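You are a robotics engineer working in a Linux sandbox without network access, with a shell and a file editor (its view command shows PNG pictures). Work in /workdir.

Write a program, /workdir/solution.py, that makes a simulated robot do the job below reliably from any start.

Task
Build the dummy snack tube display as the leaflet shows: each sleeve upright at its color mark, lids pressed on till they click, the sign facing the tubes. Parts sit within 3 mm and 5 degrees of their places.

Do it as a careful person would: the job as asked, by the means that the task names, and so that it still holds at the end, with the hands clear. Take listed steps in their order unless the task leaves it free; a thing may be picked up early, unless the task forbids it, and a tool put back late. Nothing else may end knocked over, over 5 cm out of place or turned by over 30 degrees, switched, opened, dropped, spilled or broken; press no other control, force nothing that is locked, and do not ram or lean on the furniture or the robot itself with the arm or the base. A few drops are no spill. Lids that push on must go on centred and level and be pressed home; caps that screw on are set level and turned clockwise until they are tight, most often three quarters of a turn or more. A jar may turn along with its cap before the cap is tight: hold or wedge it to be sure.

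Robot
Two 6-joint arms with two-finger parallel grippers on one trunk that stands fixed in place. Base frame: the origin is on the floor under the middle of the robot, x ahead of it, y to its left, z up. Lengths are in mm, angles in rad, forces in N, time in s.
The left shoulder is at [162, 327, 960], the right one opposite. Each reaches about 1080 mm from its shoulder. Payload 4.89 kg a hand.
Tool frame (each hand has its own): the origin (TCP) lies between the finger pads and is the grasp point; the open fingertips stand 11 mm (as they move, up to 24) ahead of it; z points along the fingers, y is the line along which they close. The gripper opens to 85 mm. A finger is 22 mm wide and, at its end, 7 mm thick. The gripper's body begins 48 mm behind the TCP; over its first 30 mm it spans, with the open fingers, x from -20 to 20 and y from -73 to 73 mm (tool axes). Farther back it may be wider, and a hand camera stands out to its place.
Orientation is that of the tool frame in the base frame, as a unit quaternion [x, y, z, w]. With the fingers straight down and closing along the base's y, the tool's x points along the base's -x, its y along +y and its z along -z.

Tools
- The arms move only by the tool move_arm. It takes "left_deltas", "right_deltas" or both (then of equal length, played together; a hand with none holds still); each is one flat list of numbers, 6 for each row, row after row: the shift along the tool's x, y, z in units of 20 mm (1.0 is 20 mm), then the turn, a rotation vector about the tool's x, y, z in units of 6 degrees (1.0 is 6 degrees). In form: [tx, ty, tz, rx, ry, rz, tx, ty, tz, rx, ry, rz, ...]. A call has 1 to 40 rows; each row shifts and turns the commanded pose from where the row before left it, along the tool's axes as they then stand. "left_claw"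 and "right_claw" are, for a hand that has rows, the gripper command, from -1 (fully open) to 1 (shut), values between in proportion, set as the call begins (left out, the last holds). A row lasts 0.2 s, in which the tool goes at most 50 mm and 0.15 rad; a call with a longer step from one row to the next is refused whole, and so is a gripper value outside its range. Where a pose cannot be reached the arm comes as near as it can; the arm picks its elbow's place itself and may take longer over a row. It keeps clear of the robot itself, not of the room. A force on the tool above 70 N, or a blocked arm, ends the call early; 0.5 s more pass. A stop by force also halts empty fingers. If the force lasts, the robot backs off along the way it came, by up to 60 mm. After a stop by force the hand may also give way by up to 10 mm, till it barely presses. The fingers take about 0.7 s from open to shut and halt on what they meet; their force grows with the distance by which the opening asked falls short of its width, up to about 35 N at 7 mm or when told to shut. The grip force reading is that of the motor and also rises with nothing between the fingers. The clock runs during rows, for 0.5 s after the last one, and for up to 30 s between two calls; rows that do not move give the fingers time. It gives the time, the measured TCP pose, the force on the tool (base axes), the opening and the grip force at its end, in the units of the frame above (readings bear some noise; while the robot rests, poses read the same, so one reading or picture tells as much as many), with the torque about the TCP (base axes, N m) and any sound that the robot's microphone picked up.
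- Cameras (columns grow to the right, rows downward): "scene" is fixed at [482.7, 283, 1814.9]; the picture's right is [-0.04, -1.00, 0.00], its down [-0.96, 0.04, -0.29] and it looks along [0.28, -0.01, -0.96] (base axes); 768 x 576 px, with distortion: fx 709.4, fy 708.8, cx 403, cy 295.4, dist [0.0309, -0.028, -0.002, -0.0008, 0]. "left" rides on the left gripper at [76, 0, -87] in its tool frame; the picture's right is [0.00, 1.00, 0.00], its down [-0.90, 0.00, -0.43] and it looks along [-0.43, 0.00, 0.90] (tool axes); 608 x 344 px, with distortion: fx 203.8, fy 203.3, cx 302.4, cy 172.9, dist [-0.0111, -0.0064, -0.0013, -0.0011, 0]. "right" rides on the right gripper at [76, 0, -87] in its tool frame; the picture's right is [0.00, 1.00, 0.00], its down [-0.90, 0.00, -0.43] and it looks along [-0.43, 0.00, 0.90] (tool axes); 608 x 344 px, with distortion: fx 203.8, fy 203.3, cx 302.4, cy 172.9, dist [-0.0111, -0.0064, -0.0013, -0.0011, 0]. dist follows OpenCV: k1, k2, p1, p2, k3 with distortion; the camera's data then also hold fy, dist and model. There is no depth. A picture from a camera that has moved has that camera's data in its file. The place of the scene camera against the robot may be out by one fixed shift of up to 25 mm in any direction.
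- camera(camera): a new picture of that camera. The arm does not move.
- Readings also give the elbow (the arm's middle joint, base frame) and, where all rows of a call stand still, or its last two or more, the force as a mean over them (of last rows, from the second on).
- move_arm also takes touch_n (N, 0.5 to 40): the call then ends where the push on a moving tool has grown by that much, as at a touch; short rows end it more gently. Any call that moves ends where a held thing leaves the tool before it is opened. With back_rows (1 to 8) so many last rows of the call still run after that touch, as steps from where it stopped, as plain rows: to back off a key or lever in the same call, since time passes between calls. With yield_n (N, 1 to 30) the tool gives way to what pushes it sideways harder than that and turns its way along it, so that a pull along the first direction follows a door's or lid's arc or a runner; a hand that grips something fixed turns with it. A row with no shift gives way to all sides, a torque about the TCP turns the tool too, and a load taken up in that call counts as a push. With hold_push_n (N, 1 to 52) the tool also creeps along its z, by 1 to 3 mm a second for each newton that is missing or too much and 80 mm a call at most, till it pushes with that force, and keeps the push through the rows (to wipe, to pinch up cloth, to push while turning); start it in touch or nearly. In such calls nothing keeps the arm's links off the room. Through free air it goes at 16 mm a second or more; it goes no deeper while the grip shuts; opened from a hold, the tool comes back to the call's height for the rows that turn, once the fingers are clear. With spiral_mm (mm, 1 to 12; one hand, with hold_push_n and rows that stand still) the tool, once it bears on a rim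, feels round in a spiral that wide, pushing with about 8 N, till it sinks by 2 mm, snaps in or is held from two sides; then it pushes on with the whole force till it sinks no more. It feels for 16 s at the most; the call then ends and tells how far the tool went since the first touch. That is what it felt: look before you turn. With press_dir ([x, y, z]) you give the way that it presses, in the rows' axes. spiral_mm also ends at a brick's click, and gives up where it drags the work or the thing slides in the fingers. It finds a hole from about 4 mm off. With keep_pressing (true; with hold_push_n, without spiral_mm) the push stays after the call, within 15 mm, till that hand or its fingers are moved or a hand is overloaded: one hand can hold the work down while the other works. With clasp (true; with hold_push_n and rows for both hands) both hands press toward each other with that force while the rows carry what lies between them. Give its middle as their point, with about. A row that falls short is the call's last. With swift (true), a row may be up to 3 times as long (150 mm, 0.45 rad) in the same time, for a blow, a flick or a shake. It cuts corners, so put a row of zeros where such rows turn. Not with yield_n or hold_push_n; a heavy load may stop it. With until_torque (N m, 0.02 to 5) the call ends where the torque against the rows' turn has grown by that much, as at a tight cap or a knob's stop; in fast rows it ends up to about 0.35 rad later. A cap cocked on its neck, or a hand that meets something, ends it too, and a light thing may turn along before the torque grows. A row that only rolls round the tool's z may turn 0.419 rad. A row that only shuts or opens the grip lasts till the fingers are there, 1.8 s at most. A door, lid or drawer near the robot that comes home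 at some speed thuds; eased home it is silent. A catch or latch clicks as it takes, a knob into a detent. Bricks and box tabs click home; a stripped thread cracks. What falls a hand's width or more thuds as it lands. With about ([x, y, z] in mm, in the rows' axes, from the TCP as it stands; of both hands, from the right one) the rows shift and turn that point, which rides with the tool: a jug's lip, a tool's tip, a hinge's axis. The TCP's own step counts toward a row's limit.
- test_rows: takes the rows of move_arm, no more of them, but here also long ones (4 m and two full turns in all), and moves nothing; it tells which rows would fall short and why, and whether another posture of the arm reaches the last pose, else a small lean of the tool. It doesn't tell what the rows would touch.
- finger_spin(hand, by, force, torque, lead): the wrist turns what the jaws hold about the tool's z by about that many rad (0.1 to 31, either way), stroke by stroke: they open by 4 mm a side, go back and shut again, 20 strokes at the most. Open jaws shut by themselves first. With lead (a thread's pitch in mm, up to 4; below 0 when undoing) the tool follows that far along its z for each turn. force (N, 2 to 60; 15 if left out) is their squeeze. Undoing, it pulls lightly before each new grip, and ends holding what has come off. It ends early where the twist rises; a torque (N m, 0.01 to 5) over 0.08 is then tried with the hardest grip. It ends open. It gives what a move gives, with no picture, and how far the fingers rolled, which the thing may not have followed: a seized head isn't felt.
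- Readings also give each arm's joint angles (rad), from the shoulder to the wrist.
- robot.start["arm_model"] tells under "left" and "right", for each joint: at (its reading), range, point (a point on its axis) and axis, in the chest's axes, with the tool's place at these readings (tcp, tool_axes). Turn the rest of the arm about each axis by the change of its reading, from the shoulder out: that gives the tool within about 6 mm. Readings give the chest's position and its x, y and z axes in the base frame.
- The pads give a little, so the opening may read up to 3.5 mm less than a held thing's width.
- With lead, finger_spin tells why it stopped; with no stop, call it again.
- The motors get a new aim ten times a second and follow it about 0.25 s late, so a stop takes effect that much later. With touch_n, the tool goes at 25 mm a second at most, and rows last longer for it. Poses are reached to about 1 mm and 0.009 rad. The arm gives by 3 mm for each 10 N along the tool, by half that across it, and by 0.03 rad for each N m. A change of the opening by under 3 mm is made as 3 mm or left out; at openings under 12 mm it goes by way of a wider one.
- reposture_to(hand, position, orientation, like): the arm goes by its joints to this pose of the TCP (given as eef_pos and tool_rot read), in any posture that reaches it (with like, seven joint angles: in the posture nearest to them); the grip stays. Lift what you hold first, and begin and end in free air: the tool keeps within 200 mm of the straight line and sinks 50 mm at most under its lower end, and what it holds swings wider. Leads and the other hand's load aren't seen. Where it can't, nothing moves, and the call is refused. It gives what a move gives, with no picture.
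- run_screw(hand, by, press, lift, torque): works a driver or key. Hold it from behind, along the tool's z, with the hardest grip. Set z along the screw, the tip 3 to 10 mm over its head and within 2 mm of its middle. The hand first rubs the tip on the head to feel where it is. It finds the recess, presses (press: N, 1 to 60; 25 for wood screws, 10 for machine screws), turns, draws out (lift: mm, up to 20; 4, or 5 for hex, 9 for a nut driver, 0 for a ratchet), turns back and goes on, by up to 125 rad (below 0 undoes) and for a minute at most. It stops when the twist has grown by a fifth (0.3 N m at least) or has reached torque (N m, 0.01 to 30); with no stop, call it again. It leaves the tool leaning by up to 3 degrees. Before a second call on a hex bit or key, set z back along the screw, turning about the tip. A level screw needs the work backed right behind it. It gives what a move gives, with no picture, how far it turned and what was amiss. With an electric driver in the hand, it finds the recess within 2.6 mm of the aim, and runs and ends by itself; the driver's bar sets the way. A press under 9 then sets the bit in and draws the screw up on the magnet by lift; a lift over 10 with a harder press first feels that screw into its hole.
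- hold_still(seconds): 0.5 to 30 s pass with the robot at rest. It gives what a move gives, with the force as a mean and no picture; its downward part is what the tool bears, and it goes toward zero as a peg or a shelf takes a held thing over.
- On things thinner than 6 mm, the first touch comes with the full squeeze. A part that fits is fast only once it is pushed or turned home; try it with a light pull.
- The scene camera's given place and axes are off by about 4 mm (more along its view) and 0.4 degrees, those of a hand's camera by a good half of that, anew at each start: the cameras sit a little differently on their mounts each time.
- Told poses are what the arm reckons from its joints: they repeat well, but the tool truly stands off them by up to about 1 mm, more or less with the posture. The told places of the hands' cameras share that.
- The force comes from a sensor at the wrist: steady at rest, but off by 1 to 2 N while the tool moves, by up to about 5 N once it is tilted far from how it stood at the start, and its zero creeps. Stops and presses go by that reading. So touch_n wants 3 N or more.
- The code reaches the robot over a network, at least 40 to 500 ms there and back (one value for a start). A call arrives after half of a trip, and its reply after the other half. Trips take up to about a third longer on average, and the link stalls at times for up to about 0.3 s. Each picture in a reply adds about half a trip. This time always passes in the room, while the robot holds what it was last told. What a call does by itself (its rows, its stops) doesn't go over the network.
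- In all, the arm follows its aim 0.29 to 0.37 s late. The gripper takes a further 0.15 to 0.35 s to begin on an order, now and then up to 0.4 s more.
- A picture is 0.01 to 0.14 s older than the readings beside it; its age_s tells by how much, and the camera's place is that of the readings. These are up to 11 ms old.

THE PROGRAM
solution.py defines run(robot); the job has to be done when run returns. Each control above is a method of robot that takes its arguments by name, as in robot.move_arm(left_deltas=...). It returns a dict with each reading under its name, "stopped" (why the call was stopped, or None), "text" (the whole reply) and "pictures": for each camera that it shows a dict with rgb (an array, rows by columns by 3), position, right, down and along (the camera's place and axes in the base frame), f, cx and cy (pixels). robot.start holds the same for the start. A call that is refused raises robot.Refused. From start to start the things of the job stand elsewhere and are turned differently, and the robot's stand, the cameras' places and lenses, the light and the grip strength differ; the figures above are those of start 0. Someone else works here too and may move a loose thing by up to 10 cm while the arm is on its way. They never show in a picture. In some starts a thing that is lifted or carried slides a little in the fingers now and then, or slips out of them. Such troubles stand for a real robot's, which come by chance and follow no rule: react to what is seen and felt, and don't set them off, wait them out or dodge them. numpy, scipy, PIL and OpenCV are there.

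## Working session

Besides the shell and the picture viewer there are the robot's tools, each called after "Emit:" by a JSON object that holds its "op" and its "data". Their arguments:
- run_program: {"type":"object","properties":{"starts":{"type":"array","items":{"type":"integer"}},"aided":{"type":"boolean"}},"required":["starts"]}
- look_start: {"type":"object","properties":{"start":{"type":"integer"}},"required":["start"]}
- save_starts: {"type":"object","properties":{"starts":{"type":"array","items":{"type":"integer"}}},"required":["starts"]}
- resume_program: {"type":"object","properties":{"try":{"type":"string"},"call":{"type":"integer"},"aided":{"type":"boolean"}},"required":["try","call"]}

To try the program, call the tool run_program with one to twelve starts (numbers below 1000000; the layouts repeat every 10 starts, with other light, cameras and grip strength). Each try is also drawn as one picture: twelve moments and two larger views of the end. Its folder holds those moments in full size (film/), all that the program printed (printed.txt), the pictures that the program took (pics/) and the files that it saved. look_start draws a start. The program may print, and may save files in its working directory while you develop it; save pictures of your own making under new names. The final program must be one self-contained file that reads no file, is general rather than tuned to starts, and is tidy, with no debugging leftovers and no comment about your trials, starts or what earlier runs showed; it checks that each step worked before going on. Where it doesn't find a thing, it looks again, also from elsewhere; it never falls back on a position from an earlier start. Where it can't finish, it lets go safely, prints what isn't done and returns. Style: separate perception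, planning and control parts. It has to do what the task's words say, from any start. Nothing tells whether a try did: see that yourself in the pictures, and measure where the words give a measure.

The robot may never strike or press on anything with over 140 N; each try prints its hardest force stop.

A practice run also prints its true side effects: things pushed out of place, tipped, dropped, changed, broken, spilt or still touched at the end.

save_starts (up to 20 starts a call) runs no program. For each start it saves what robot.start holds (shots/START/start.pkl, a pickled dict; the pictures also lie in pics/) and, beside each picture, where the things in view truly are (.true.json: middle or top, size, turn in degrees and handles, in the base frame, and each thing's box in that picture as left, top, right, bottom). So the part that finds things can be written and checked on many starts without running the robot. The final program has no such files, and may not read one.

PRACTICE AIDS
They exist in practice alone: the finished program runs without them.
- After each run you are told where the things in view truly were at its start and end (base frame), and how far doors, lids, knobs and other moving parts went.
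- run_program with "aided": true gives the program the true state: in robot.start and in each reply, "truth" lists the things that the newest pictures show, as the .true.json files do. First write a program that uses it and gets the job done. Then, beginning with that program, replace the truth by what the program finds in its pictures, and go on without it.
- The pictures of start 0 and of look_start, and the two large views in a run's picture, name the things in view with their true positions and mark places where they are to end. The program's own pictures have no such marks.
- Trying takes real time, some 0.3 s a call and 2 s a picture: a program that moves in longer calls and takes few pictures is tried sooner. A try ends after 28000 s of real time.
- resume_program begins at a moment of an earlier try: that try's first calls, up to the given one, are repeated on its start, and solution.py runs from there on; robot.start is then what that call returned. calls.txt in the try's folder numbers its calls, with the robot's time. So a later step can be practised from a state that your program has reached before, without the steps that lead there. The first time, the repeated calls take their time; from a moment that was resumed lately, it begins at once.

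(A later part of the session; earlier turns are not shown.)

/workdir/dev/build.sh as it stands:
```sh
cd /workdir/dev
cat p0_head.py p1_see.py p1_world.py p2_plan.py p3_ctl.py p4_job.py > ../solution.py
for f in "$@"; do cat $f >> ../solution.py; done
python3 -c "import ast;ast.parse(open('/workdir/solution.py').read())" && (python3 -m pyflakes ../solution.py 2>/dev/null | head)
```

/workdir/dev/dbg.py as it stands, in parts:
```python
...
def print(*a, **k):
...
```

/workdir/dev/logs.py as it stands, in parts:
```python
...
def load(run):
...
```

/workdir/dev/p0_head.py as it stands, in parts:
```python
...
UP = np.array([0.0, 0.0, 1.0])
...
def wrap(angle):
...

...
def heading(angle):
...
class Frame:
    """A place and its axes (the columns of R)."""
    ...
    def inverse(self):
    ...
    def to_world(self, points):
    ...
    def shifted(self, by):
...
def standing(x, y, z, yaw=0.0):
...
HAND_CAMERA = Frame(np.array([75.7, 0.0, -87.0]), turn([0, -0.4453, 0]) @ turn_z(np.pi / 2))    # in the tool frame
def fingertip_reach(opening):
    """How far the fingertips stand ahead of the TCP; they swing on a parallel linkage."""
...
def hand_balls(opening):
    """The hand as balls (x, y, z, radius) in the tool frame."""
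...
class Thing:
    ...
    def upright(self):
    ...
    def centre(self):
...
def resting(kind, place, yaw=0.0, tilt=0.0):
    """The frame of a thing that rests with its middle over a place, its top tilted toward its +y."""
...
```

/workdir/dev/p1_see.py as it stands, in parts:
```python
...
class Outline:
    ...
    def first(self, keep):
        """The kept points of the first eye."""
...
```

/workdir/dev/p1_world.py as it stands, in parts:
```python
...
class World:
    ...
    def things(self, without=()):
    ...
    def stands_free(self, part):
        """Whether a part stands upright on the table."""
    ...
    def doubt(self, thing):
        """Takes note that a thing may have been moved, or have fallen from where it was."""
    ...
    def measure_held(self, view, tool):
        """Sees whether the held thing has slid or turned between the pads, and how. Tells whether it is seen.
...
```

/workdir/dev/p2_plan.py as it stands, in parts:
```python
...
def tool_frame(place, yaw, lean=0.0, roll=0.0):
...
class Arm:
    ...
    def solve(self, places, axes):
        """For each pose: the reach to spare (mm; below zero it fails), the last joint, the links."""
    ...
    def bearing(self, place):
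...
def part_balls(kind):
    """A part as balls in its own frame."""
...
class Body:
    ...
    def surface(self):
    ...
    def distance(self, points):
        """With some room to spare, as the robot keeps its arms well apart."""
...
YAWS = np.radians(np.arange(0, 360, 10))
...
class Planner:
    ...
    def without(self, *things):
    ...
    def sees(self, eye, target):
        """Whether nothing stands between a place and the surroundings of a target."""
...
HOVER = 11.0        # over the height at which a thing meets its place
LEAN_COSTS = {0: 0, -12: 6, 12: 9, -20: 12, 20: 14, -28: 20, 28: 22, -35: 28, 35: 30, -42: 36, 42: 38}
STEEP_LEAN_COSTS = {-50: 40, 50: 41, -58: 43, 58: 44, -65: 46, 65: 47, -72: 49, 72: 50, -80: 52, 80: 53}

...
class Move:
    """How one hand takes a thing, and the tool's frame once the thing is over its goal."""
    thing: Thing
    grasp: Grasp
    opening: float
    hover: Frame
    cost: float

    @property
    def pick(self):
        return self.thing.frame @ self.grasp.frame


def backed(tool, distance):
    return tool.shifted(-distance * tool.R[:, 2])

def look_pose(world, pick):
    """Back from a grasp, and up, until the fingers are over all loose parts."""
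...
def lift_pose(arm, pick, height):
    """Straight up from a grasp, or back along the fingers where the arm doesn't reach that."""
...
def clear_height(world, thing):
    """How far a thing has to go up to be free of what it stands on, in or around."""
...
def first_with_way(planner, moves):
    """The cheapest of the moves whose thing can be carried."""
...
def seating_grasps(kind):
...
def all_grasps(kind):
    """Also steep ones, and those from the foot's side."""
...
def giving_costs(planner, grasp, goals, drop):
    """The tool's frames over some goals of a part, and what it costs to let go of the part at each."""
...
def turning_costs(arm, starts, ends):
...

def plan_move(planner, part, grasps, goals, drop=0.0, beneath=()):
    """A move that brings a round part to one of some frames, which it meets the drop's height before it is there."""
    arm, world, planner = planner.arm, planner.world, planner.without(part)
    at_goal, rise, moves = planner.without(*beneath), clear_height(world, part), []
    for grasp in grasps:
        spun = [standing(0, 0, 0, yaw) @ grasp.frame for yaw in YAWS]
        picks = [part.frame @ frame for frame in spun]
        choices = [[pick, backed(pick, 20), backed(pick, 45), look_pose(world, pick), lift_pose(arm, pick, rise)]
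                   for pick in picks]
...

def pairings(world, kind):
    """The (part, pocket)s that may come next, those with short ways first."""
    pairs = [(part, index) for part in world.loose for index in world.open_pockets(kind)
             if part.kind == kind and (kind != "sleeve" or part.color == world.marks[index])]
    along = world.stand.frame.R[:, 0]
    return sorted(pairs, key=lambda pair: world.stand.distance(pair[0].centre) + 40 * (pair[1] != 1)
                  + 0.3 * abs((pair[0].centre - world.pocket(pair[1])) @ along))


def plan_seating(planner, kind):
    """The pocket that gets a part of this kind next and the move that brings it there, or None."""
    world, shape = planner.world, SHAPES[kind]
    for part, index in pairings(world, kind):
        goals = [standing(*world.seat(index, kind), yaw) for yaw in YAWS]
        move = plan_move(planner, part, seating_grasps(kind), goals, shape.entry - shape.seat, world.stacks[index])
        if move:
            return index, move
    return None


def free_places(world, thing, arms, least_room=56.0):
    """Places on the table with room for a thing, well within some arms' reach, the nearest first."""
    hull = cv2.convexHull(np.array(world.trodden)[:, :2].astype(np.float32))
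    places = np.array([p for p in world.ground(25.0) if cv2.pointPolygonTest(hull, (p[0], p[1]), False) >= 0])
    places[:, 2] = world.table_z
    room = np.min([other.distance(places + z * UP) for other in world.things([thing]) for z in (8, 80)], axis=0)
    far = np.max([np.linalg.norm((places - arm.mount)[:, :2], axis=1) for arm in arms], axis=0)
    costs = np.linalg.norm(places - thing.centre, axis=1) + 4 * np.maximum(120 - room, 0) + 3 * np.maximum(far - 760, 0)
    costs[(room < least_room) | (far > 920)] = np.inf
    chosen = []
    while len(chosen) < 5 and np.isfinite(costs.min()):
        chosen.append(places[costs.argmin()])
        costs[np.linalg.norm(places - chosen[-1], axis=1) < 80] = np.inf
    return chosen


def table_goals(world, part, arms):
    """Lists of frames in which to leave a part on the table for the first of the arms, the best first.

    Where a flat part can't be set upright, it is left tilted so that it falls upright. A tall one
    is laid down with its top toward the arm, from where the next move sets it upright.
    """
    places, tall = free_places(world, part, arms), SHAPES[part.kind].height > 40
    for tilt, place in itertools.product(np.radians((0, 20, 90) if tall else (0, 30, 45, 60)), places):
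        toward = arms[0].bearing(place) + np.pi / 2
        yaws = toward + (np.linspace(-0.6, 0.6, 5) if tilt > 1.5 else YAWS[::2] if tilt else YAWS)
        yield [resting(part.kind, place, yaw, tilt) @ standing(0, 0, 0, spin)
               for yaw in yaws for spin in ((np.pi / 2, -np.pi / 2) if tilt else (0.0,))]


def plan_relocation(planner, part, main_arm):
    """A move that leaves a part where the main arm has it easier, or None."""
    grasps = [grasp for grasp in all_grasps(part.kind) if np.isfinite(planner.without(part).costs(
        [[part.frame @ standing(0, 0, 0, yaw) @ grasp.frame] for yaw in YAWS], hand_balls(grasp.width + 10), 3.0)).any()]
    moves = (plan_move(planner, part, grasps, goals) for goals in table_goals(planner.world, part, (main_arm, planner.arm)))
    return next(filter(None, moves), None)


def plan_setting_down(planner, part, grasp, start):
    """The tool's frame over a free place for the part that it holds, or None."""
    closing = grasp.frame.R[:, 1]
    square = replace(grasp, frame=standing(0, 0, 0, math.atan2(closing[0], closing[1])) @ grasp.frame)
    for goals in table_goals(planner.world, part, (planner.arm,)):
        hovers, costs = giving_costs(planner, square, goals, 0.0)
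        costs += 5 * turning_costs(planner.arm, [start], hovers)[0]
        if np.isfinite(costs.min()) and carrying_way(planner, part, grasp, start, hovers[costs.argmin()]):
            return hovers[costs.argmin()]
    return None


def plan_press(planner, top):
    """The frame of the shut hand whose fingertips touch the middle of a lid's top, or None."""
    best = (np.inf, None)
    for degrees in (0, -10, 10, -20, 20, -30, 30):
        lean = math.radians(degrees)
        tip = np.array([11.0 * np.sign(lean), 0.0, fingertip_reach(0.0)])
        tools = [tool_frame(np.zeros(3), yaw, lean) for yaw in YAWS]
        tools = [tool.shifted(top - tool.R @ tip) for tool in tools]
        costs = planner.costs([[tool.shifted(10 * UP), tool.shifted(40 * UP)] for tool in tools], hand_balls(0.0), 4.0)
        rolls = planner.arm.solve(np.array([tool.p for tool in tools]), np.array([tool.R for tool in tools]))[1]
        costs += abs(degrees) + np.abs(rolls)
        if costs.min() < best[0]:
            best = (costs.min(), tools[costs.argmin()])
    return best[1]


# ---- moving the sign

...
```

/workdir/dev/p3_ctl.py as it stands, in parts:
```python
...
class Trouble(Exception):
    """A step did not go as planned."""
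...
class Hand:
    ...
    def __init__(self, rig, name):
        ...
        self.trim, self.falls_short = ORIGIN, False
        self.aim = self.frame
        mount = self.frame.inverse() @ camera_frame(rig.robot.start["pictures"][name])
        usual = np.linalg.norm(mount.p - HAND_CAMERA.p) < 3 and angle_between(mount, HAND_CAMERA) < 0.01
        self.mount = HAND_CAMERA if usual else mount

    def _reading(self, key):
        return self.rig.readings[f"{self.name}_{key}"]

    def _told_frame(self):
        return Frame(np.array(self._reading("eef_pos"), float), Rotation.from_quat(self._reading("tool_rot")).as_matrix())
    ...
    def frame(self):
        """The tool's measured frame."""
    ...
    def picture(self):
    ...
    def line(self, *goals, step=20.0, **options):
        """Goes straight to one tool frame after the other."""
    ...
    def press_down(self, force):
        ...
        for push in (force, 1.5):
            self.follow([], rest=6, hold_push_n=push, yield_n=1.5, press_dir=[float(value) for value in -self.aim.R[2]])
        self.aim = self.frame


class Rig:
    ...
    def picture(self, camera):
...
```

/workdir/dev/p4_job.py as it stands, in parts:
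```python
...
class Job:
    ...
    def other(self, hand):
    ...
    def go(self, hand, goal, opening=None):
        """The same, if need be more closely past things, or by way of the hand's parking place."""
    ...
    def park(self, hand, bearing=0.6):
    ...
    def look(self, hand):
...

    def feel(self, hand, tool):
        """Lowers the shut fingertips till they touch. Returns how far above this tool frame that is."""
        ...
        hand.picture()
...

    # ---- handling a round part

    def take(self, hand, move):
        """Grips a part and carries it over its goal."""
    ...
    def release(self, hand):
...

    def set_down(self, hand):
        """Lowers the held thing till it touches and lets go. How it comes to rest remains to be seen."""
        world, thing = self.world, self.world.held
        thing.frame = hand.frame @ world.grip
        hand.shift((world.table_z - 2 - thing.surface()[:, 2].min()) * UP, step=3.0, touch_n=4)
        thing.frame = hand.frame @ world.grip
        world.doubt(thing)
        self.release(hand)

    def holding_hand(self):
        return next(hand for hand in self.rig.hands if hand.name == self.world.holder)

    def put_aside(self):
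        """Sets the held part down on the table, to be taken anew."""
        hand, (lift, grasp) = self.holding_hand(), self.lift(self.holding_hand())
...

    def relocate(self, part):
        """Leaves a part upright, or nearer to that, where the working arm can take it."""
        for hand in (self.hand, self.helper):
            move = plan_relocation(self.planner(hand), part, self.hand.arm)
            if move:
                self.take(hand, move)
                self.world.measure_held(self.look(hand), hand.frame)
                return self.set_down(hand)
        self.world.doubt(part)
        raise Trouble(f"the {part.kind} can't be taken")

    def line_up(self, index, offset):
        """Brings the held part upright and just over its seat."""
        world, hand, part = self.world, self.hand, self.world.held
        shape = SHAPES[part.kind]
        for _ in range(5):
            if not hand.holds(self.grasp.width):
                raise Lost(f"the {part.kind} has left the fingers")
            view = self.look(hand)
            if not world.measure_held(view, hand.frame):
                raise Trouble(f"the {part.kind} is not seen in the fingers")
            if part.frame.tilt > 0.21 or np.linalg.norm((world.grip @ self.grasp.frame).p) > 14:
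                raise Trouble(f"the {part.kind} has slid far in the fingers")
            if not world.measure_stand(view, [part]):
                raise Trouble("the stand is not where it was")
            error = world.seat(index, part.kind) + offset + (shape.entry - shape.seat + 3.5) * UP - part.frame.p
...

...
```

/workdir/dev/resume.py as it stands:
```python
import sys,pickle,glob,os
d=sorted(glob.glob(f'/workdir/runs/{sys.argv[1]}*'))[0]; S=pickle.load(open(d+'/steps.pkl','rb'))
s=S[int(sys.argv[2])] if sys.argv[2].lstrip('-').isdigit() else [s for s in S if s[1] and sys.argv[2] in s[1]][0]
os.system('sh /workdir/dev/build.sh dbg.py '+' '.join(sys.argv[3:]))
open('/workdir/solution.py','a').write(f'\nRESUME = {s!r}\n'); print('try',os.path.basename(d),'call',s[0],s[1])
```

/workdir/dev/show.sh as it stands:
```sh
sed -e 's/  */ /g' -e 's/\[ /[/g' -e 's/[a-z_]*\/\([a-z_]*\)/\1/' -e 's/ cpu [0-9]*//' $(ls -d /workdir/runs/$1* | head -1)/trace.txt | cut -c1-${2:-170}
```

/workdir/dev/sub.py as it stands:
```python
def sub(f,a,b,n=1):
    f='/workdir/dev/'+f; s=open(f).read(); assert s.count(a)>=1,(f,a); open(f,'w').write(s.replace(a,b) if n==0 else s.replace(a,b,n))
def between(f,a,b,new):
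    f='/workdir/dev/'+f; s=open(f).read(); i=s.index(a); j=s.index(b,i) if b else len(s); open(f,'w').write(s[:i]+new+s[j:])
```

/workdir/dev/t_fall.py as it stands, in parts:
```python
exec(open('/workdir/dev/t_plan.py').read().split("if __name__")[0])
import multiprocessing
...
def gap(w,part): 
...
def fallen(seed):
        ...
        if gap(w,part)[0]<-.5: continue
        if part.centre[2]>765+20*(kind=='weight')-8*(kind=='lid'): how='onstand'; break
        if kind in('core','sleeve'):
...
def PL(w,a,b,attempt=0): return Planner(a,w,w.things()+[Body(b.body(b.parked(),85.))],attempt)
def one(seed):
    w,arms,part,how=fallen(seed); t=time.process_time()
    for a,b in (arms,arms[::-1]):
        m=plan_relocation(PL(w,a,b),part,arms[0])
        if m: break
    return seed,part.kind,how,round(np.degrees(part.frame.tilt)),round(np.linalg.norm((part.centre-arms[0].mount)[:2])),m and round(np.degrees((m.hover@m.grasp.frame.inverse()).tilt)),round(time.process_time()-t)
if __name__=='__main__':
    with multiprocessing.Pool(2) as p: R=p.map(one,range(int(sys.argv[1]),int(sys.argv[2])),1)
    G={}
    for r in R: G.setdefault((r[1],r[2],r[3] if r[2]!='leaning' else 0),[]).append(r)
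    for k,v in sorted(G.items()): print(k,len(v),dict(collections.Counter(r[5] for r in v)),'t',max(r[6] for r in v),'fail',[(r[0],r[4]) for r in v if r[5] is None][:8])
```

```bash
cd /workdir/dev; export OMP_NUM_THREADS=1 OPENBLAS_NUM_THREADS=1; cp p2_plan.py old/p2_plan.c9.py; cp p4_job.py old/p4_job.c9.py; python3 - <<'E'
from sub import *
between('p2_plan.py', "def plan_move(planner, part, grasps, goals", "def pairings(world, kind):", '''def ways_to_take(planner, part, grasps):
    """For each grasp that can be had: it, its frames all round the part's axis, and the opening and cost for each."""
    arm, world, planner = planner.arm, planner.world, planner.without(part)
    rise = clear_height(world, part)
    for grasp in grasps:
        spun = [standing(0, 0, 0, yaw) @ grasp.frame for yaw in YAWS]
        picks = [part.frame @ frame for frame in spun]
        choices = [[pick, backed(pick, 20), backed(pick, 45), look_pose(world, pick), lift_pose(arm, pick, rise)]
                   for pick in picks]
        openings = np.array([min(grasp.width + 24, 85), grasp.width + 10])
        costs = np.array([planner.costs(choices, hand_balls(opening), 3.0) for opening in openings]) + [[0], [12]]
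        if np.isfinite(costs).any():
            costs += [20.0 * (not planner.sees(pick.to_world(HAND_CAMERA.p), part.centre)) + 60 * abs(pick.R[2, 1])
                      for pick in picks]
            yield grasp, spun, openings[costs.argmin(0)], grasp.cost + costs.min(0)


def plan_move(planner, part, takings, goals, drop=0.0, beneath=()):
    """A move that brings a round part to one of some frames, which it meets the drop's height before it is there."""
    planner, at_goal, moves = planner.without(part), planner.without(part, *beneath), []
    for grasp, spun, openings, taking in takings:
        hovers, giving = giving_costs(at_goal, grasp, goals, drop)
        if np.isinf(giving).all():
            continue
        costs = taking[:, None] + giving + turning_costs(planner.arm, [part.frame @ frame for frame in spun], hovers)
        for _ in range(2):
            i, j = np.unravel_index(costs.argmin(), costs.shape)
            if np.isfinite(costs[i, j]):
                moves.append(Move(part, replace(grasp, frame=spun[i]), openings[i], hovers[j], costs[i, j]))
                costs[np.abs(wrap(YAWS - YAWS[i])) < 0.6] = np.inf
        if moves and min(move.cost for move in moves) < grasp.cost + 25:
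            move = first_with_way(planner, moves)
            if move:
                return move
            moves = []
    return first_with_way(planner, moves)


''')
sub('p2_plan.py', '''        move = plan_move(planner, part, seating_grasps(kind), goals, shape.entry - shape.seat, world.stacks[index])''',
'''        takings = ways_to_take(planner, part, seating_grasps(kind))
        move = plan_move(planner, part, takings, goals, shape.entry - shape.seat, world.stacks[index])''')
between('p2_plan.py', "def table_goals(world, part, arms):", "def plan_setting_down(", '''def table_goals(world, part, arms):
    """Lists of frames in which to leave a part on the table for the first of the arms, the best first.

    Where a flat part can't be set upright, it is left tilted so that it falls upright, if need be from just
    over the table. A tall one is laid down with its top toward the arm, from where the next move sets it upright.
    """
    places = free_places(world, part, arms)
    for (degrees, height), place in itertools.product(WAYS_TO_LEAVE[part.kind], places):
        toward = arms[0].bearing(place) + np.pi / 2
        yaws = toward + (np.linspace(-0.6, 0.6, 5) if degrees == 90 else YAWS[::2] if degrees else YAWS)
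        yield [resting(part.kind, place + height * UP, yaw, math.radians(degrees)) @ standing(0, 0, 0, spin)
               for yaw in yaws for spin in ((np.pi / 2, -np.pi / 2) if degrees else (0.0,))]


def plan_relocation(planner, part, main_arm):
    """A move that leaves a part where the main arm has it easier, or None."""
    takings = list(ways_to_take(planner, part, all_grasps(part.kind)))
    moves = (plan_move(planner, part, takings, goals) for goals in table_goals(planner.world, part, (main_arm, planner.arm)))
    return next(filter(None, moves), None)


def neighbours(world, part):
    """The loose parts that may hem a part in, the nearest first."""
    gaps = {other: other.distance(part.surface()).min() for other in world.loose if other is not part}
    return sorted((other for other in gaps if gaps[other] < 35), key=gaps.get)


''')
sub('p2_plan.py', '''STEEP_LEAN_COSTS = {''', '''WAYS_TO_LEAVE = {"core": [(0, 0), (20, 0), (90, 0)], "sleeve": [(0, 0), (20, 0), (90, 0)],    # tilt (degrees), height
                 "weight": [(0, 0), (30, 0), (45, 0), (60, 0), (130, 0)],
                 "lid": [(0, 0), (30, 0), (60, 0), (60, 12), (60, 24), (55, 36)]}
DRAG = 42.0
STEEP_LEAN_COSTS = {''')
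between('p2_plan.py', "def plan_press(planner, top):", "# ---- moving the sign", '''def plan_press(planner, top, drag=np.zeros(3)):
    """The frame of the shut hand whose fingertips touch a point from above, and may drag it along; or None."""
    best = (np.inf, None)
    for degrees in (0, -10, 10, -20, 20, -30, 30):
        lean = math.radians(degrees)
        tip = np.array([11.0 * np.sign(lean), 0.0, fingertip_reach(0.0)])
        tools = [tool_frame(np.zeros(3), yaw, lean) for yaw in YAWS]
        tools = [tool.shifted(top - tool.R @ tip) for tool in tools]
        costs = planner.costs([[tool.shifted(height * UP + share * drag) for height in (10, 40) for share in (0, 1)]
                               for tool in tools], hand_balls(0.0), 4.0)
        rolls = planner.arm.solve(np.array([tool.p for tool in tools]), np.array([tool.R for tool in tools]))[1]
        costs += abs(degrees) + np.abs(rolls) + 0.3 * np.abs([tool.R[:, 1] @ drag for tool in tools])
        if costs.min() < best[0]:
            best = (costs.min(), tools[costs.argmin()])
    return best[1]


def plan_drag(planner, part):
    """The shut hand's frame on top of a part and a shift that rolls or slides the part into the open, or None."""
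    points = part.frame.to_world(part_balls(part.kind)[:, :3])

    def crowding(shift):
        gaps = [thing.distance(points + share * shift) for thing in planner.world.things([part]) for share in (0.5, 1)]
        far = math.dist((part.centre + shift)[:2], planner.arm.mount[:2])
        return np.exp(-np.maximum(gaps, -5) / 12).sum() + 0.1 * max(far - 800, 0)

    for shift in sorted((DRAG * heading(yaw) for yaw in YAWS[::2]), key=crowding)[:5]:
        plumb = part.centre - shift / 5 + np.outer(np.arange(50), UP)
        tool = plan_press(planner, plumb[part.distance(plumb) < 1].max(0), shift)
        if tool:
            return tool, shift
    return None


''')
between('p4_job.py', "    def feel(self, hand, tool):", "    # ---- handling a round part", '''    def feel(self, hand, tool, step=3.0):
        """Lowers the shut fingertips till they touch. Returns how far above this tool frame that is."""
        self.go(hand, tool.shifted(30 * UP), 0.0)
        hand.picture()
        if not hand.line(tool.shifted(8 * UP), step=5.0, touch_n=4):
            hand.line(tool.shifted(-8 * UP), step=step, touch_n=4)
        return hand.frame.p[2] - tool.p[2]

''')
between('p4_job.py', "    def set_down(self, hand):", "    def holding_hand(self):", '''    def set_down(self, hand):
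        """Lowers the held thing till it touches, or till the hand all but does, and lets go.

        How it comes to rest remains to be seen.
        """
        world, thing, balls = self.world, self.world.held, hand.body
        thing.frame = hand.frame @ world.grip
        lowest = min(thing.surface()[:, 2].min() + 2, (balls[:, 2] - balls[:, 3])[balls[:, 3] > 5].min() - 2)
        hand.shift((world.table_z - lowest) * UP, step=3.0, touch_n=4)
        thing.frame = hand.frame @ world.grip
        world.doubt(thing)
        self.release(hand)

''')
between('p4_job.py', "    def relocate(self, part):", "    def line_up(self, index, offset):", '''    def relocate(self, part):
        """Leaves a part upright, or nearer to that, where the working arm can take it.

        If it is hemmed in, a neighbour is moved away instead, or it is dragged into the open.
        """
        for thing, hand in itertools.product([part] + neighbours(self.world, part), (self.hand, self.helper)):
            move = plan_relocation(self.planner(hand), thing, self.hand.arm)
            if move:
                self.take(hand, move)
                self.world.measure_held(self.look(hand), hand.frame)
                return self.set_down(hand)
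        self.world.doubt(part)
        for hand in (self.hand, self.helper):
            plan = None if self.world.stands_free(part) else plan_drag(self.planner(hand), part)
            if plan:
                return self.drag(hand, *plan)
        raise Trouble(f"the {part.kind} can't be taken")

    def drag(self, hand, tool, shift):
        self.park(self.other(hand))
        if abs(self.feel(hand, tool, 1.0)) < 7:
            hand.wipe(shift, 3.5)
        hand.shift(35 * UP, step=8.0, rest=2)

''')
sub('p3_ctl.py', '''        self.aim = self.frame


class Rig:''', '''        self.aim = self.frame

    def wipe(self, shift, force):
        """Goes along while it presses down."""
        self.shift(shift, step=3.0, rest=2, hold_push_n=force, press_dir=self.down)
        self.aim = Frame(self.frame.p, self.aim.R)


class Rig:''')
sub('p3_ctl.py', "press_dir=[float(value) for value in -self.aim.R[2]])", "press_dir=self.down)")
sub('p3_ctl.py', '''    @property
    def opening(self):''', '''    @property
    def down(self):
        """The way down in the tool's axes."""
        return [float(value) for value in -self.aim.R[2]]

    @property
    def opening(self):''')
between('t_fall.py', "def one(seed):", "if __name__", '''def one(seed):
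    w,arms,part,how=fallen(seed); t=time.process_time(); log=''; tilt=round(np.degrees(part.frame.tilt)); far=round(np.linalg.norm((part.centre-arms[0].mount)[:2]))
    for attempt in range(6):
        for thing,(a,b) in itertools.product([part]+neighbours(w,part),(arms,arms[::-1])):
            m=plan_relocation(PL(w,a,b,attempt),thing,arms[0])
            if m: break
        if m:
            f=(m.hover@m.grasp.frame.inverse()).shifted(-HOVER*UP); thing.frame=f; tl=round(np.degrees(f.tilt)); h=thing.surface()[:,2].min()-740
            log+=('N' if thing is not part else f'{tl}'+(f'^{h:.0f}' if h>1 else ''))+' '
            if thing is part and tl<70: break
            continue
        plan=plan_drag(PL(w,*arms,attempt),part) or plan_drag(PL(w,*arms[::-1],attempt),part)
        if plan:
            z=part.frame.R[:,2]; s=plan[1]; part.frame=part.frame.shifted((s+z*(s@z))/2 if part.kind in('core','sleeve') else s); log+='D'+('!' if gap(w,part)[0]<-2 else '')+' '
        else: log+='- '
    else: log+='FAIL'
    return seed,part.kind,how,tilt,far,log.strip(),round(time.process_time()-t)
''')
sub('t_fall.py',"if r[5] is None]","if 'FAIL' in r[5] or '!' in r[5]]"); sub('t_fall.py',"765+20*","770+15*"); sub('t_fall.py',"-8*(kind=='lid')","-12*(kind=='lid')")
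E
time timeout 570 python3 t_fall.py 0 150
```

```text
('core', 'along leaflet', 90) 2 {'D 90 0': 1, '90 0': 1} t 3 fail []
('core', 'along stand', 90) 6 {'0': 4, 'D 90 0': 1, 'D 0': 1} t 4 fail []
('core', 'at leaflet', 90) 2 {'90 0': 1, '0': 1} t 2 fail []
('core', 'at lid', 90) 1 {'0': 1} t 1 fail []
('core', 'at sleeve', 90) 5 {'90 20': 1, 'N 0': 2, '90 0': 1, '90 90 90 90 90 90 FAIL': 1} t 7 fail [(120, 798)]
('core', 'at stand', 90) 3 {'N 20': 1, '0': 2} t 3 fail []
('core', 'free', 90) 29 {'0': 25, '20': 2, '90 0': 2} t 3 fail []
('core', 'onstand', 90) 12 {'0': 9, '20': 1, '90 0': 2} t 2 fail []
('lid', 'free', 180) 16 {'60^24': 15, 'D D 60^24': 1} t 6 fail []
('lid', 'leaning', 0) 13 {'0': 13} t 1 fail []
('lid', 'onstand', 180) 1 {'60': 1} t 1 fail []
('sleeve', 'along stand', 90) 2 {'0': 2} t 1 fail []
('sleeve', 'at leaflet', 90) 1 {'90 0': 1} t 1 fail []
('sleeve', 'at stand', 90) 4 {'90 0': 2, '0': 2} t 2 fail []
('sleeve', 'free', 90) 21 {'0': 19, 'N 20': 1, '20': 1} t 3 fail []
('sleeve', 'onstand', 90) 2 {'0': 1, 'D D 0': 1} t 4 fail []
('weight', 'free', 130) 7 {'30': 4, '45': 3} t 1 fail []
('weight', 'free', 180) 10 {'60': 7, '130 45': 2, '130 30': 1} t 3 fail []
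('weight', 'leaning', 0) 13 {'0': 13} t 1 fail []
real	1m43.313s
user	3m23.623s
sys	0m0.631s
```

```bash
cd /workdir/dev; export OMP_NUM_THREADS=1 OPENBLAS_NUM_THREADS=1; cat > /tmp/t.py <<'E'
exec(open('/workdir/dev/t_fall.py').read().split("if __name__")[0].replace("            if thing is part and tl<70","            print(thing.centre,thing.frame.R[:,2],np.array(free_places(w,part,(arms[0],)))[:,:2].tolist())\n            if thing is part and tl<70"))
print(one(120)); w,arms,part,how=fallen(120); print([(t.kind,t.centre[:2].round()) for t in w.things()])
E
python3 /tmp/t.py; time timeout 500 python3 t_fall.py 150 600
```

```text
('core', 'along leaflet', 90) 1 {'D 0': 1} t 3 fail []
('core', 'along stand', 90) 11 {'D 0': 1, '0': 6, '90 0': 3, '20': 1} t 4 fail []
('core', 'at leaflet', 90) 1 {'90 0': 1} t 4 fail []
('core', 'at lid', 90) 1 {'0': 1} t 1 fail []
('core', 'at sleeve', 90) 12 {'90 0': 3, 'N 0': 3, '0': 4, '90 20': 2} t 20 fail []
('core', 'at stand', 90) 19 {'0': 10, '20': 4, '90 0': 3, 'D 0': 1, '90 90 90 90 90 90 FAIL': 1} t 5 fail [(570, 818)]
('core', 'free', 90) 93 {'20': 10, '0': 63, 'D 0': 1, '90 0': 11, 'D 20': 1, 'D 90 0': 1, 'N 90 0': 1, '90 90 20': 1, '- - - - - - FAIL': 2, '90 90 90 90 90 90 FAIL': 2} t 11 fail [(427, 1097), (460, 864), (510, 823), (527, 1031)]
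('core', 'onstand', 90) 42 {'90 0': 6, '0': 30, '90 90 90 90 90 90 FAIL': 1, '20': 5} t 5 fail [(210, 778)]
('lid', 'free', 180) 52 {'60^24': 51, 'D D D D D D FAIL': 1} t 12 fail [(546, 875)]
('lid', 'leaning', 0) 33 {'0': 30, 'D 60^24': 1, '60^12': 2} t 3 fail []
('lid', 'onstand', 180) 5 {'60': 1, 'D 60': 3, 'D 60^24': 1} t 5 fail []
('sleeve', 'along leaflet', 90) 1 {'D 0': 1} t 3 fail []
('sleeve', 'along stand', 90) 8 {'D 0': 2, '90 0': 1, '0': 3, '20': 1, 'D 90 0': 1} t 3 fail []
('sleeve', 'at sleeve', 90) 3 {'N 0': 1, '90 0': 1, 'N 20': 1} t 3 fail []
('sleeve', 'at stand', 90) 7 {'0': 7} t 1 fail []
('sleeve', 'free', 90) 65 {'20': 4, '0': 54, '90 0': 6, 'N 90 0': 1} t 7 fail []
('sleeve', 'onstand', 90) 6 {'90 0': 3, '0': 1, '20': 1, 'D 0': 1} t 3 fail []
('weight', 'free', 130) 34 {'45': 10, '30': 20, '60': 3, '- - - - - - FAIL': 1} t 14 fail [(504, 1080)]
('weight', 'free', 180) 26 {'60': 12, '130 45': 6, '130 30': 8} t 4 fail []
('weight', 'leaning', 0) 30 {'0': 30} t 2 fail []Traceback (most recent call last):
  File "/tmp/t.py", line 1, in <module>
    exec(open('/workdir/dev/t_fall.py').read().split("if __name__")[0].replace("            if thing is part and tl<70","            print(thing.centre,thing.frame.R[:,2],np.array(free_places(w,part,(arms[0],)))[:,:2].tolist())\n            if thing is part and tl<70"))
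    ~~~~^^^^^^^^^^^^^^^^^^^^^^^^^^^^^^^^^^^^^^^^^^^^^^^^^^^^^^^^^^^^^^^^^^^^^^^^^^^^^^^^^^^^^^^^^^^^^^^^^^^^^^^^^^^^^^^^^^^^^^^^^^^^^^^^^^^^^^^^^^^^^^^^^^^^^^^^^^^^^^^^^^^^^^^^^^^^^^^^^^^^^^^^^^^^^^^^^^^^^^^^^^^^^^^^^^^^^^^^^^^^^^^^^^^^^^^^^^^^^^^^^^^^^^^^^^^^^^^^^^^^^^
  File "<string>", line 1
    exec(open('/workdir/dev/t_plan.py').read().split("
                                                     ^
SyntaxError: unterminated string literal (detected at line 1)

real	6m32.955s
user	12m56.965s
sys	0m1.992s
```

```bash
cd /workdir/dev; export OMP_NUM_THREADS=1 OPENBLAS_NUM_THREADS=1; cat > /tmp/t.py <<'E'
exec(open('/workdir/dev/t_fall.py').read().rsplit("if __name__",1)[0].replace("            if thing is part and tl<70","            print(thing.centre,thing.frame.R[:,2],np.array(free_places(w,part,(arms[0],)))[:,:2].round().tolist()) if attempt<2 else 0\n            if thing is part and tl<70"))
for s in map(int,sys.argv[1:]):
    print(one(s)); w,arms,part,how=fallen(s); print(part.centre,[(t.kind[:2],*t.centre[:2].round().astype(int).tolist()) for t in w.things() if np.linalg.norm(t.centre-part.centre)<300])
E
python3 /tmp/t.py 120 460 546
```

```text
[834. 493. 764.] [-0.98  0.2   0.  ] [[834.0, 493.0], [684.0, 293.0], [684.0, 193.0], [709.0, 93.0], [934.0, 468.0]]
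[834. 493. 764.] [-0.98  0.2   0.  ] [[834.0, 493.0], [684.0, 293.0], [684.0, 193.0], [709.0, 93.0], [934.0, 468.0]]
(120, 'core', 'at sleeve', 90, 798, '90 90 90 90 90 90 FAIL', 4)
[853.04 510.09 764.  ] [('st', 809, 293), ('le', 1089, 374), ('co', 752, 489), ('sl', 754, 579), ('co', 664, 391), ('sl', 843, 582), ('co', 853, 510), ('sl', 668, 620), ('we', 792, 379), ('we', 795, 293)]
[834. 493. 764.] [-0.98  0.2   0.  ] [[834.0, 493.0], [684.0, 293.0], [684.0, 193.0], [709.0, 93.0], [934.0, 468.0]]
[834. 493. 764.] [-0.98  0.2   0.  ] [[834.0, 493.0], [684.0, 293.0], [684.0, 193.0], [709.0, 93.0], [934.0, 468.0]]
(460, 'core', 'free', 90, 864, '90 90 90 90 90 90 FAIL', 4)
[922.4  361.95 764.  ] [('st', 809, 293), ('le', 1089, 374), ('co', 752, 489), ('sl', 754, 579), ('co', 664, 391), ('sl', 843, 582), ('co', 922, 362), ('li', 857, 92), ('we', 792, 379), ('we', 795, 293), ('we', 798, 206)]
(546, 'lid', 'free', 180, 875, 'D D D D D D FAIL', 12)
[907.67 203.93 747.25] [('st', 811, 315), ('le', 1122, 248), ('li', 805, 21), ('li', 908, 204), ('we', 806, 403), ('co', 806, 403), ('sl', 806, 403), ('we', 797, 316), ('co', 797, 316), ('sl', 797, 316), ('we', 788, 230), ('co', 788, 230), ('sl', 788, 230)]
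```

```bash
cd /workdir/dev; export OMP_NUM_THREADS=1 OPENBLAS_NUM_THREADS=1; python3 - <<'E'
from sub import *
sub('p2_plan.py', '''(60, 24), (55, 36)]}''', '''(60, 24), (55, 36), (180, 0)]}''')
sub('p2_plan.py', '''    for degrees in (0, -10, 10, -20, 20, -30, 30):''', '''    for degrees in (0, -10, 10, -20, 20, -30, 30, -45, 45):''')
sub('p2_plan.py', '''        toward = arms[0].bearing(place) + np.pi / 2
''', '''        if degrees >= 90 and math.dist(place[:2], part.centre[:2]) < 70:
            continue
        toward = arms[0].bearing(place) + np.pi / 2
''')
sub('p2_plan.py', '''    over the table. A tall one is laid down with its top toward the arm, from where the next move sets it upright.
''', '''    over the table. Failing that, a part is laid down elsewhere, a tall one with its top toward the arm.
''')
sub('p2_plan.py', "costs = np.linalg.norm(places - thing.centre, axis=1) + 4 * np.maximum(120 - room, 0) + 3 * np.maximum(far - 760, 0)",
"costs = np.linalg.norm(places - thing.centre, axis=1) + 5 * np.maximum(120 - room, 0) + 3 * np.maximum(far - 760, 0)")
E
cat > /tmp/t.py <<'E'
exec(open('/workdir/dev/t_fall.py').read().rsplit("if __name__",1)[0])
with multiprocessing.Pool(2) as p:
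    for r in p.map(one,map(int,sys.argv[1:]),1): print(r)
E
python3 /tmp/t.py 120 460 546 570 427 510 527 210 504; python3 resume.py 037_start46 "setting a lid" ; python3 - <<'E'
import pickle
for i,s in enumerate(pickle.load(open('/workdir/runs/037_start46/steps.pkl','rb'))): print(i,s[0],s[1]) if 28<i<35 else 0
E
```

```text
(120, 'core', 'at sleeve', 90, 798, '90 0', 4)
(460, 'core', 'free', 90, 864, '90 90 0', 4)
(546, 'lid', 'free', 180, 875, '180 60^24', 3)
(570, 'core', 'at stand', 90, 818, '90 0', 4)
(427, 'core', 'free', 90, 1097, '- - - - - - FAIL', 12)
(510, 'core', 'free', 90, 823, '90 0', 4)
(527, 'core', 'free', 90, 1031, 'D D 90 0', 7)
(210, 'core', 'onstand', 90, 778, '90 90 0', 4)
(504, 'weight', 'free', 130, 1080, '- - - - - - FAIL', 13)
try 037_start46 call 308 setting a lid upright
29 302 examining a lid
30 308 setting a lid upright
31 321 examining a lid
32 332 setting a lid upright
33 332 getting clear
34 332 examining a lid
```

```bash
cd /workdir/dev; python3 resume.py 037_start46 32
```

```text
try 037_start46 call 332 setting a lid upright
```

Emit:
{"op": "resume_program", "data": {"try": "037_start46", "call": 332, "aided": true}}

```text
start 46: the program ran to its end; ended at 1024 s after 96 calls; force stops 0; side effects: none; picture: runs/038_start46/film.png
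truly, at the start (base frame, mm): display stand middle [811.0, 315.0, 751.0], turned -96.0 degrees; ballast weight middle [741.0, 103.0, 754.0], turned 85.0 degrees; wooden core middle [688.0, 439.0, 781.0], turned 8.0 degrees; green sleeve middle [883.0, 671.0, 783.0], turned 86.0 degrees; ballast weight middle [668.0, 287.0, 754.0], turned -87.0 degrees; wooden core middle [787.0, 562.0, 781.0], turned -103.0 degrees; pink sleeve middle [869.0, 553.0, 783.0], turned 1.0 degrees; ballast weight middle [951.0, 268.0, 754.0], turned -89.0 degrees; wooden core middle [970.0, 517.0, 781.0], turned -147.0 degrees; blue sleeve middle [687.0, 550.0, 783.0], turned -56.0 degrees; display sign middle [775.0, -130.0, 835.0], turned 157.0 degrees; tube lid middle [678.0, -18.0, 747.0], turned 162.0 degrees; tube lid middle [805.0, 21.0, 747.0], turned -95.0 degrees; tube lid middle [913.0, 104.0, 747.0], turned -164.0 degrees; sign rest middle [776.0, -128.0, 750.0], turned -113.0 degrees
truly, at the end (base frame, mm): display stand middle [812.0, 315.0, 751.0], turned -96.0 degrees; ballast weight middle [807.0, 403.0, 772.0], turned 85.0 degrees; green sleeve middle [807.0, 403.0, 810.0], turned 90.0 degrees; ballast weight middle [798.0, 317.0, 772.0], turned -81.0 degrees; pink sleeve middle [798.0, 317.0, 810.0], turned 1.0 degrees; ballast weight middle [789.0, 230.0, 772.0], turned -89.0 degrees; blue sleeve middle [789.0, 229.0, 810.0], turned -53.0 degrees; display sign middle [856.0, 311.0, 836.0], turned -96.0 degrees; tube lid middle [807.0, 403.0, 848.0], turned -120.0 degrees; tube lid middle [789.0, 229.0, 848.0], turned -95.0 degrees; tube lid middle [798.0, 317.0, 848.0], turned -164.0 degrees
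The display is built.
t=1024 cpu=18 pics=36
```

```bash
cd /workdir/dev; sh show.sh 038 | head -60 | cut -c1-150; python3 resume.py 037_start50 18
```

```text
--- step 0 call 332: setting a lid upright
== left lid [712. 564.3 746.7] lean [93.5 42. ] to [711.1 581.2 800.3] [92.5 -78. ] cost 72
 . 814.2 take l n14 open=83 p[717.9 464.6 867.1] e[-0.2 -0. -0.4] r[4 0 -1] F[-0.9 -0.1 -0.7] w83.2/0.1 
 # 0 left take
 TILTED tube lid [711. 565. 747.] 180
 . 821.4 take l n9 touch=8 p[712.6 558.9 763.4] e[0.2 0.5 0.3] r[5 -3 -1] F[-0.3 -0.6 -0.4] w83.2/0.0 
 # 1 left take
 TILTED tube lid [711. 565. 747.] 180
 measure lid [712. 564.3 746.7] True e1.0 err[1. -0.7 -0.3] tilt 180
 . 824.0 take l n3 open=52 p[712.6 558.6 763.6] e[0. -0.1 0. ] r[2 -2 -4] F[-0.5 -0.4 -0.3] w58.1/34.3 
 # 2 left take
 TILTED tube lid [712. 566. 748.] 180
 measure lid [712.3 564.3 746.7] True e1.0 err[0.3 -1.7 -1.3] tilt 180
 . 826.0 carry l n3 p[712.7 558.8 783.5] e[0.1 0.1 -0.1] r[3 -2 2] F[-0.6 0.2 -0.6] w58.1/34.4 
 . 831.5 carry l n23 p[711.2 580.9 800.3] e[0.2 -0.3 -0. ] r[5 5 6] F[-0.2 0.5 0. ] w58.1/34.6 
 # 3 left relocate
 TILTED tube lid [712. 564. 803.] 60
 measure_held True same err[0.4 -0.2 1.1] tilt 60
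 . 834.5 set_down l n5 touch=4 p[711.5 581.3 786.4] e[-0.1 0.1 -0.1] r[4 3 3] F[-0.6 0.3 0.2] w58.1/34.9 
 . 836.4 release l n3 open=71 p[711.5 581.3 786.3] e[-0.1 0.1 -0.2] r[4 3 3] F[-0.6 0. 0.1] w71.3/0.0 
 . 838.6 release l n7 p[709.1 639.8 798.5] e[0.1 -0. -0.5] r[4 3 3] F[-0.5 0. 0.1] w71.3/0.1 
--- step 1 call 344: examining a lid
 . 843.6 look_at l n20 p[665.7 537. 920.3] e[0.3 0.2 -0.1] r[0 -3 1] F[-0.1 0.2 -0.7] w71.3/0.2 
 # 4 left look_at
 . 847.9 look_at l n15 p[739.1 516.5 920.2] e[-0.3 -0.4 -0.2] r[4 -1 0] F[-1.2 -0.6 0.1] w71.3/0.2 
 # 5 left look_at
 . 855.9 look_at l n33 p[721.9 617.3 920.1] e[0.2 0. -0.3] r[5 1 2] F[-0.1 -0.7 0.3] w71.3/0.1 
 # 6 left look_at
 locate True n3 lid [708.6 601.9 746.7] tilt 0 err[0.6 -1.1 -0.3] tilt 0 (3s)
 . 864.1 feel l n21 open=0 p[708.5 601.8 808.6] e[-0. -0.1 0.4] r[4 1 2] F[-0.1 -0.1 0.7] w0.0/30.5 
 # 7 left feel
 . 866.4 feel l n5 touch=4 p[708.7 601.8 786.1] e[0.1 -0.1 -0. ] r[6 1 -1] F[-0.2 -0.3 0.2] w0.0/30.4 
 . 868.2 feel l n6 touch=4 p[708.4 601.7 778.7] e[-0.2 -0.2 8.6] r[6 1 -1] F[-0.1 -0.7 1.7] w0.0/29.8 TOUCH 
 . 870.0 examine l n5 p[708.2 601.9 813.6] e[-0.2 0.2 -0.1] r[6 1 1] F[-0.4 -0.3 0.2] w0.0/31.1 
--- step 2 call 355: adding a lid
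== left lid [708.6 601.9 746.7] lean [-107.7 0. ] to [807. 402.4 885.6] [-110. 0.] cost 7
 . 875.8 take l n22 open=83 p[708. 601.7 867.9] e[-0.6 -0.2 0.5] r[-3 -3 1] F[-0.6 -0.7 -0.7] w83.7/0.1 
 # 8 left take
 . 881.7 take l n7 touch=8 p[707.9 601.9 760.8] e[-0.3 0.2 -0. ] r[-3 -1 1] F[-0.2 -0.8 0.4] w83.7/0.0 
 # 9 left take
 measure lid [708.4 601.8 746.7] True e0.6 err[0.4 -1.2 -0.3] tilt 0
 . 884.2 take l n3 open=52 p[708.3 602.1 760.8] e[0. 0.1 0. ] r[-3 -2 1] F[-0.3 -0.7 0.5] w58.1/35.4 
 # 10 left take
 measure lid [708.2 601.9 746.7] True e0.6 err[0.2 -1.1 -1.3] tilt 0
 . 886.4 carry l n3 p[708.5 601.6 780.8] e[0.2 -0.4 0. ] r[-2 -1 1] F[-0.6 -0.8 -0.6] w58.1/35.0 
 . 891.7 carry l n22 p[807.7 402.1 885.3] e[0.6 -0.3 -0.3] r[2 2 -1] F[-0.5 -0.6 0.6] w58.1/35.4 
 # 11 left line_up
 measure_held True same err[0.5 -0.7 -0.4] tilt 0
 measure_stand True [811.9 314.5 739.6] -95.80 err[-0.1 -0.5 0.1] tilt 0
 . 894.3 line_up l n4 p[807.3 402.1 877.8] e[0.1 -0.8 -0.2] r[2 2 1] F[-0.7 -0.8 0.1] w58.1/35.1 
 # 12 left line_up
 measure_held True same err[0. -0.7 -1.2] tilt 0
 measure_stand True [811.7 314.4 739.5] -95.80 err[-0.3 -0.6 0. ] tilt 0
 . 897.5 insert l n7 touch=5 p[807.1 403.3 863. ] e[0. 0.4 4.6] r[2 1 0] F[-0.8 -0.4 1.5] w58.1/34.3 TOUCH 
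 . 899.4 release l n3 open=71 p[807.1 403.3 863. ] e[0. 0. 0.] r[2 1 0] F[-0.7 -0.6 0. ] w71.3/0.1 
 . 901.6 release l n7 p[806.8 403.1 922.8] e[-0.3 -0.2 -0.2] r[2 1 0] F[-0.2 -0.5 -0.2] w71.3/0.0 
 # 13 left add_part
 measure_stand True [811.9 314.5 739.7] -95.84 err[-0.1 -0.5 0.2] tilt 0
 measure_placed True [-87.4 -14. 101.3] err[-0.1 -0.2 -0.7] tilt 0
--- step 3 call 370: pressing a lid
try 037_start50 call 177 setting a core upright
```

Emit:
{"op": "resume_program", "data": {"try": "037_start50", "call": 177, "aided": true}}

```text
start 50: the program ran to its end; ended at 1073 s after 319 calls; force stops 0; side effects: none; picture: runs/039_start50/film.png
truly, at the start (base frame, mm): display stand middle [809.0, 293.0, 751.0], turned -88.0 degrees; ballast weight middle [704.0, 99.0, 754.0], turned -179.0 degrees; wooden core middle [752.0, 489.0, 781.0], turned -59.0 degrees; green sleeve middle [754.0, 579.0, 783.0], turned 65.0 degrees; ballast weight middle [944.0, 350.0, 754.0], turned -56.0 degrees; wooden core middle [664.0, 391.0, 781.0], turned 46.0 degrees; pink sleeve middle [843.0, 582.0, 783.0], turned 11.0 degrees; ballast weight middle [680.0, 253.0, 754.0], turned 141.0 degrees; wooden core middle [870.0, 480.0, 781.0], turned 95.0 degrees; blue sleeve middle [668.0, 620.0, 783.0], turned -111.0 degrees; display sign middle [830.0, -108.0, 835.0], turned -162.0 degrees; tube lid middle [673.0, -7.0, 747.0], turned 149.0 degrees; tube lid middle [857.0, 92.0, 747.0], turned 74.0 degrees; tube lid middle [975.0, 64.0, 747.0], turned 166.0 degrees; sign rest middle [829.0, -105.0, 750.0], turned -72.0 degrees
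truly, at the end (base frame, mm): display stand middle [809.0, 293.0, 751.0], turned -88.0 degrees; ballast weight middle [798.0, 205.0, 772.0], turned -179.0 degrees; wooden core middle [684.0, 492.0, 781.0], turned -53.0 degrees; green sleeve middle [754.0, 579.0, 783.0], turned 65.0 degrees; ballast weight middle [792.0, 380.0, 772.0], turned -58.0 degrees; wooden core middle [809.0, 492.0, 781.0], turned 65.0 degrees; pink sleeve middle [843.0, 582.0, 783.0], turned 11.0 degrees; ballast weight middle [795.0, 292.0, 772.0], turned 141.0 degrees; wooden core middle [795.0, 293.0, 808.0], turned 95.0 degrees; blue sleeve middle [668.0, 620.0, 783.0], turned -111.0 degrees; display sign middle [830.0, -108.0, 835.0], turned -162.0 degrees; tube lid middle [673.0, -7.0, 747.0], turned 149.0 degrees; tube lid middle [857.0, 92.0, 747.0], turned 74.0 degrees; tube lid middle [975.0, 64.0, 747.0], turned 166.0 degrees
setting a core upright: the core is not where it was
adding a core: the core doesn't go home
adding a core: the core doesn't go home
Not done: core 1, core 3, sleeve 1, sleeve 2, sleeve 3, lid 1, lid 2, lid 3, the press on lid 1, the press on lid 2, the press on lid 3, the sign.
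t=1073 cpu=159 pics=123
```

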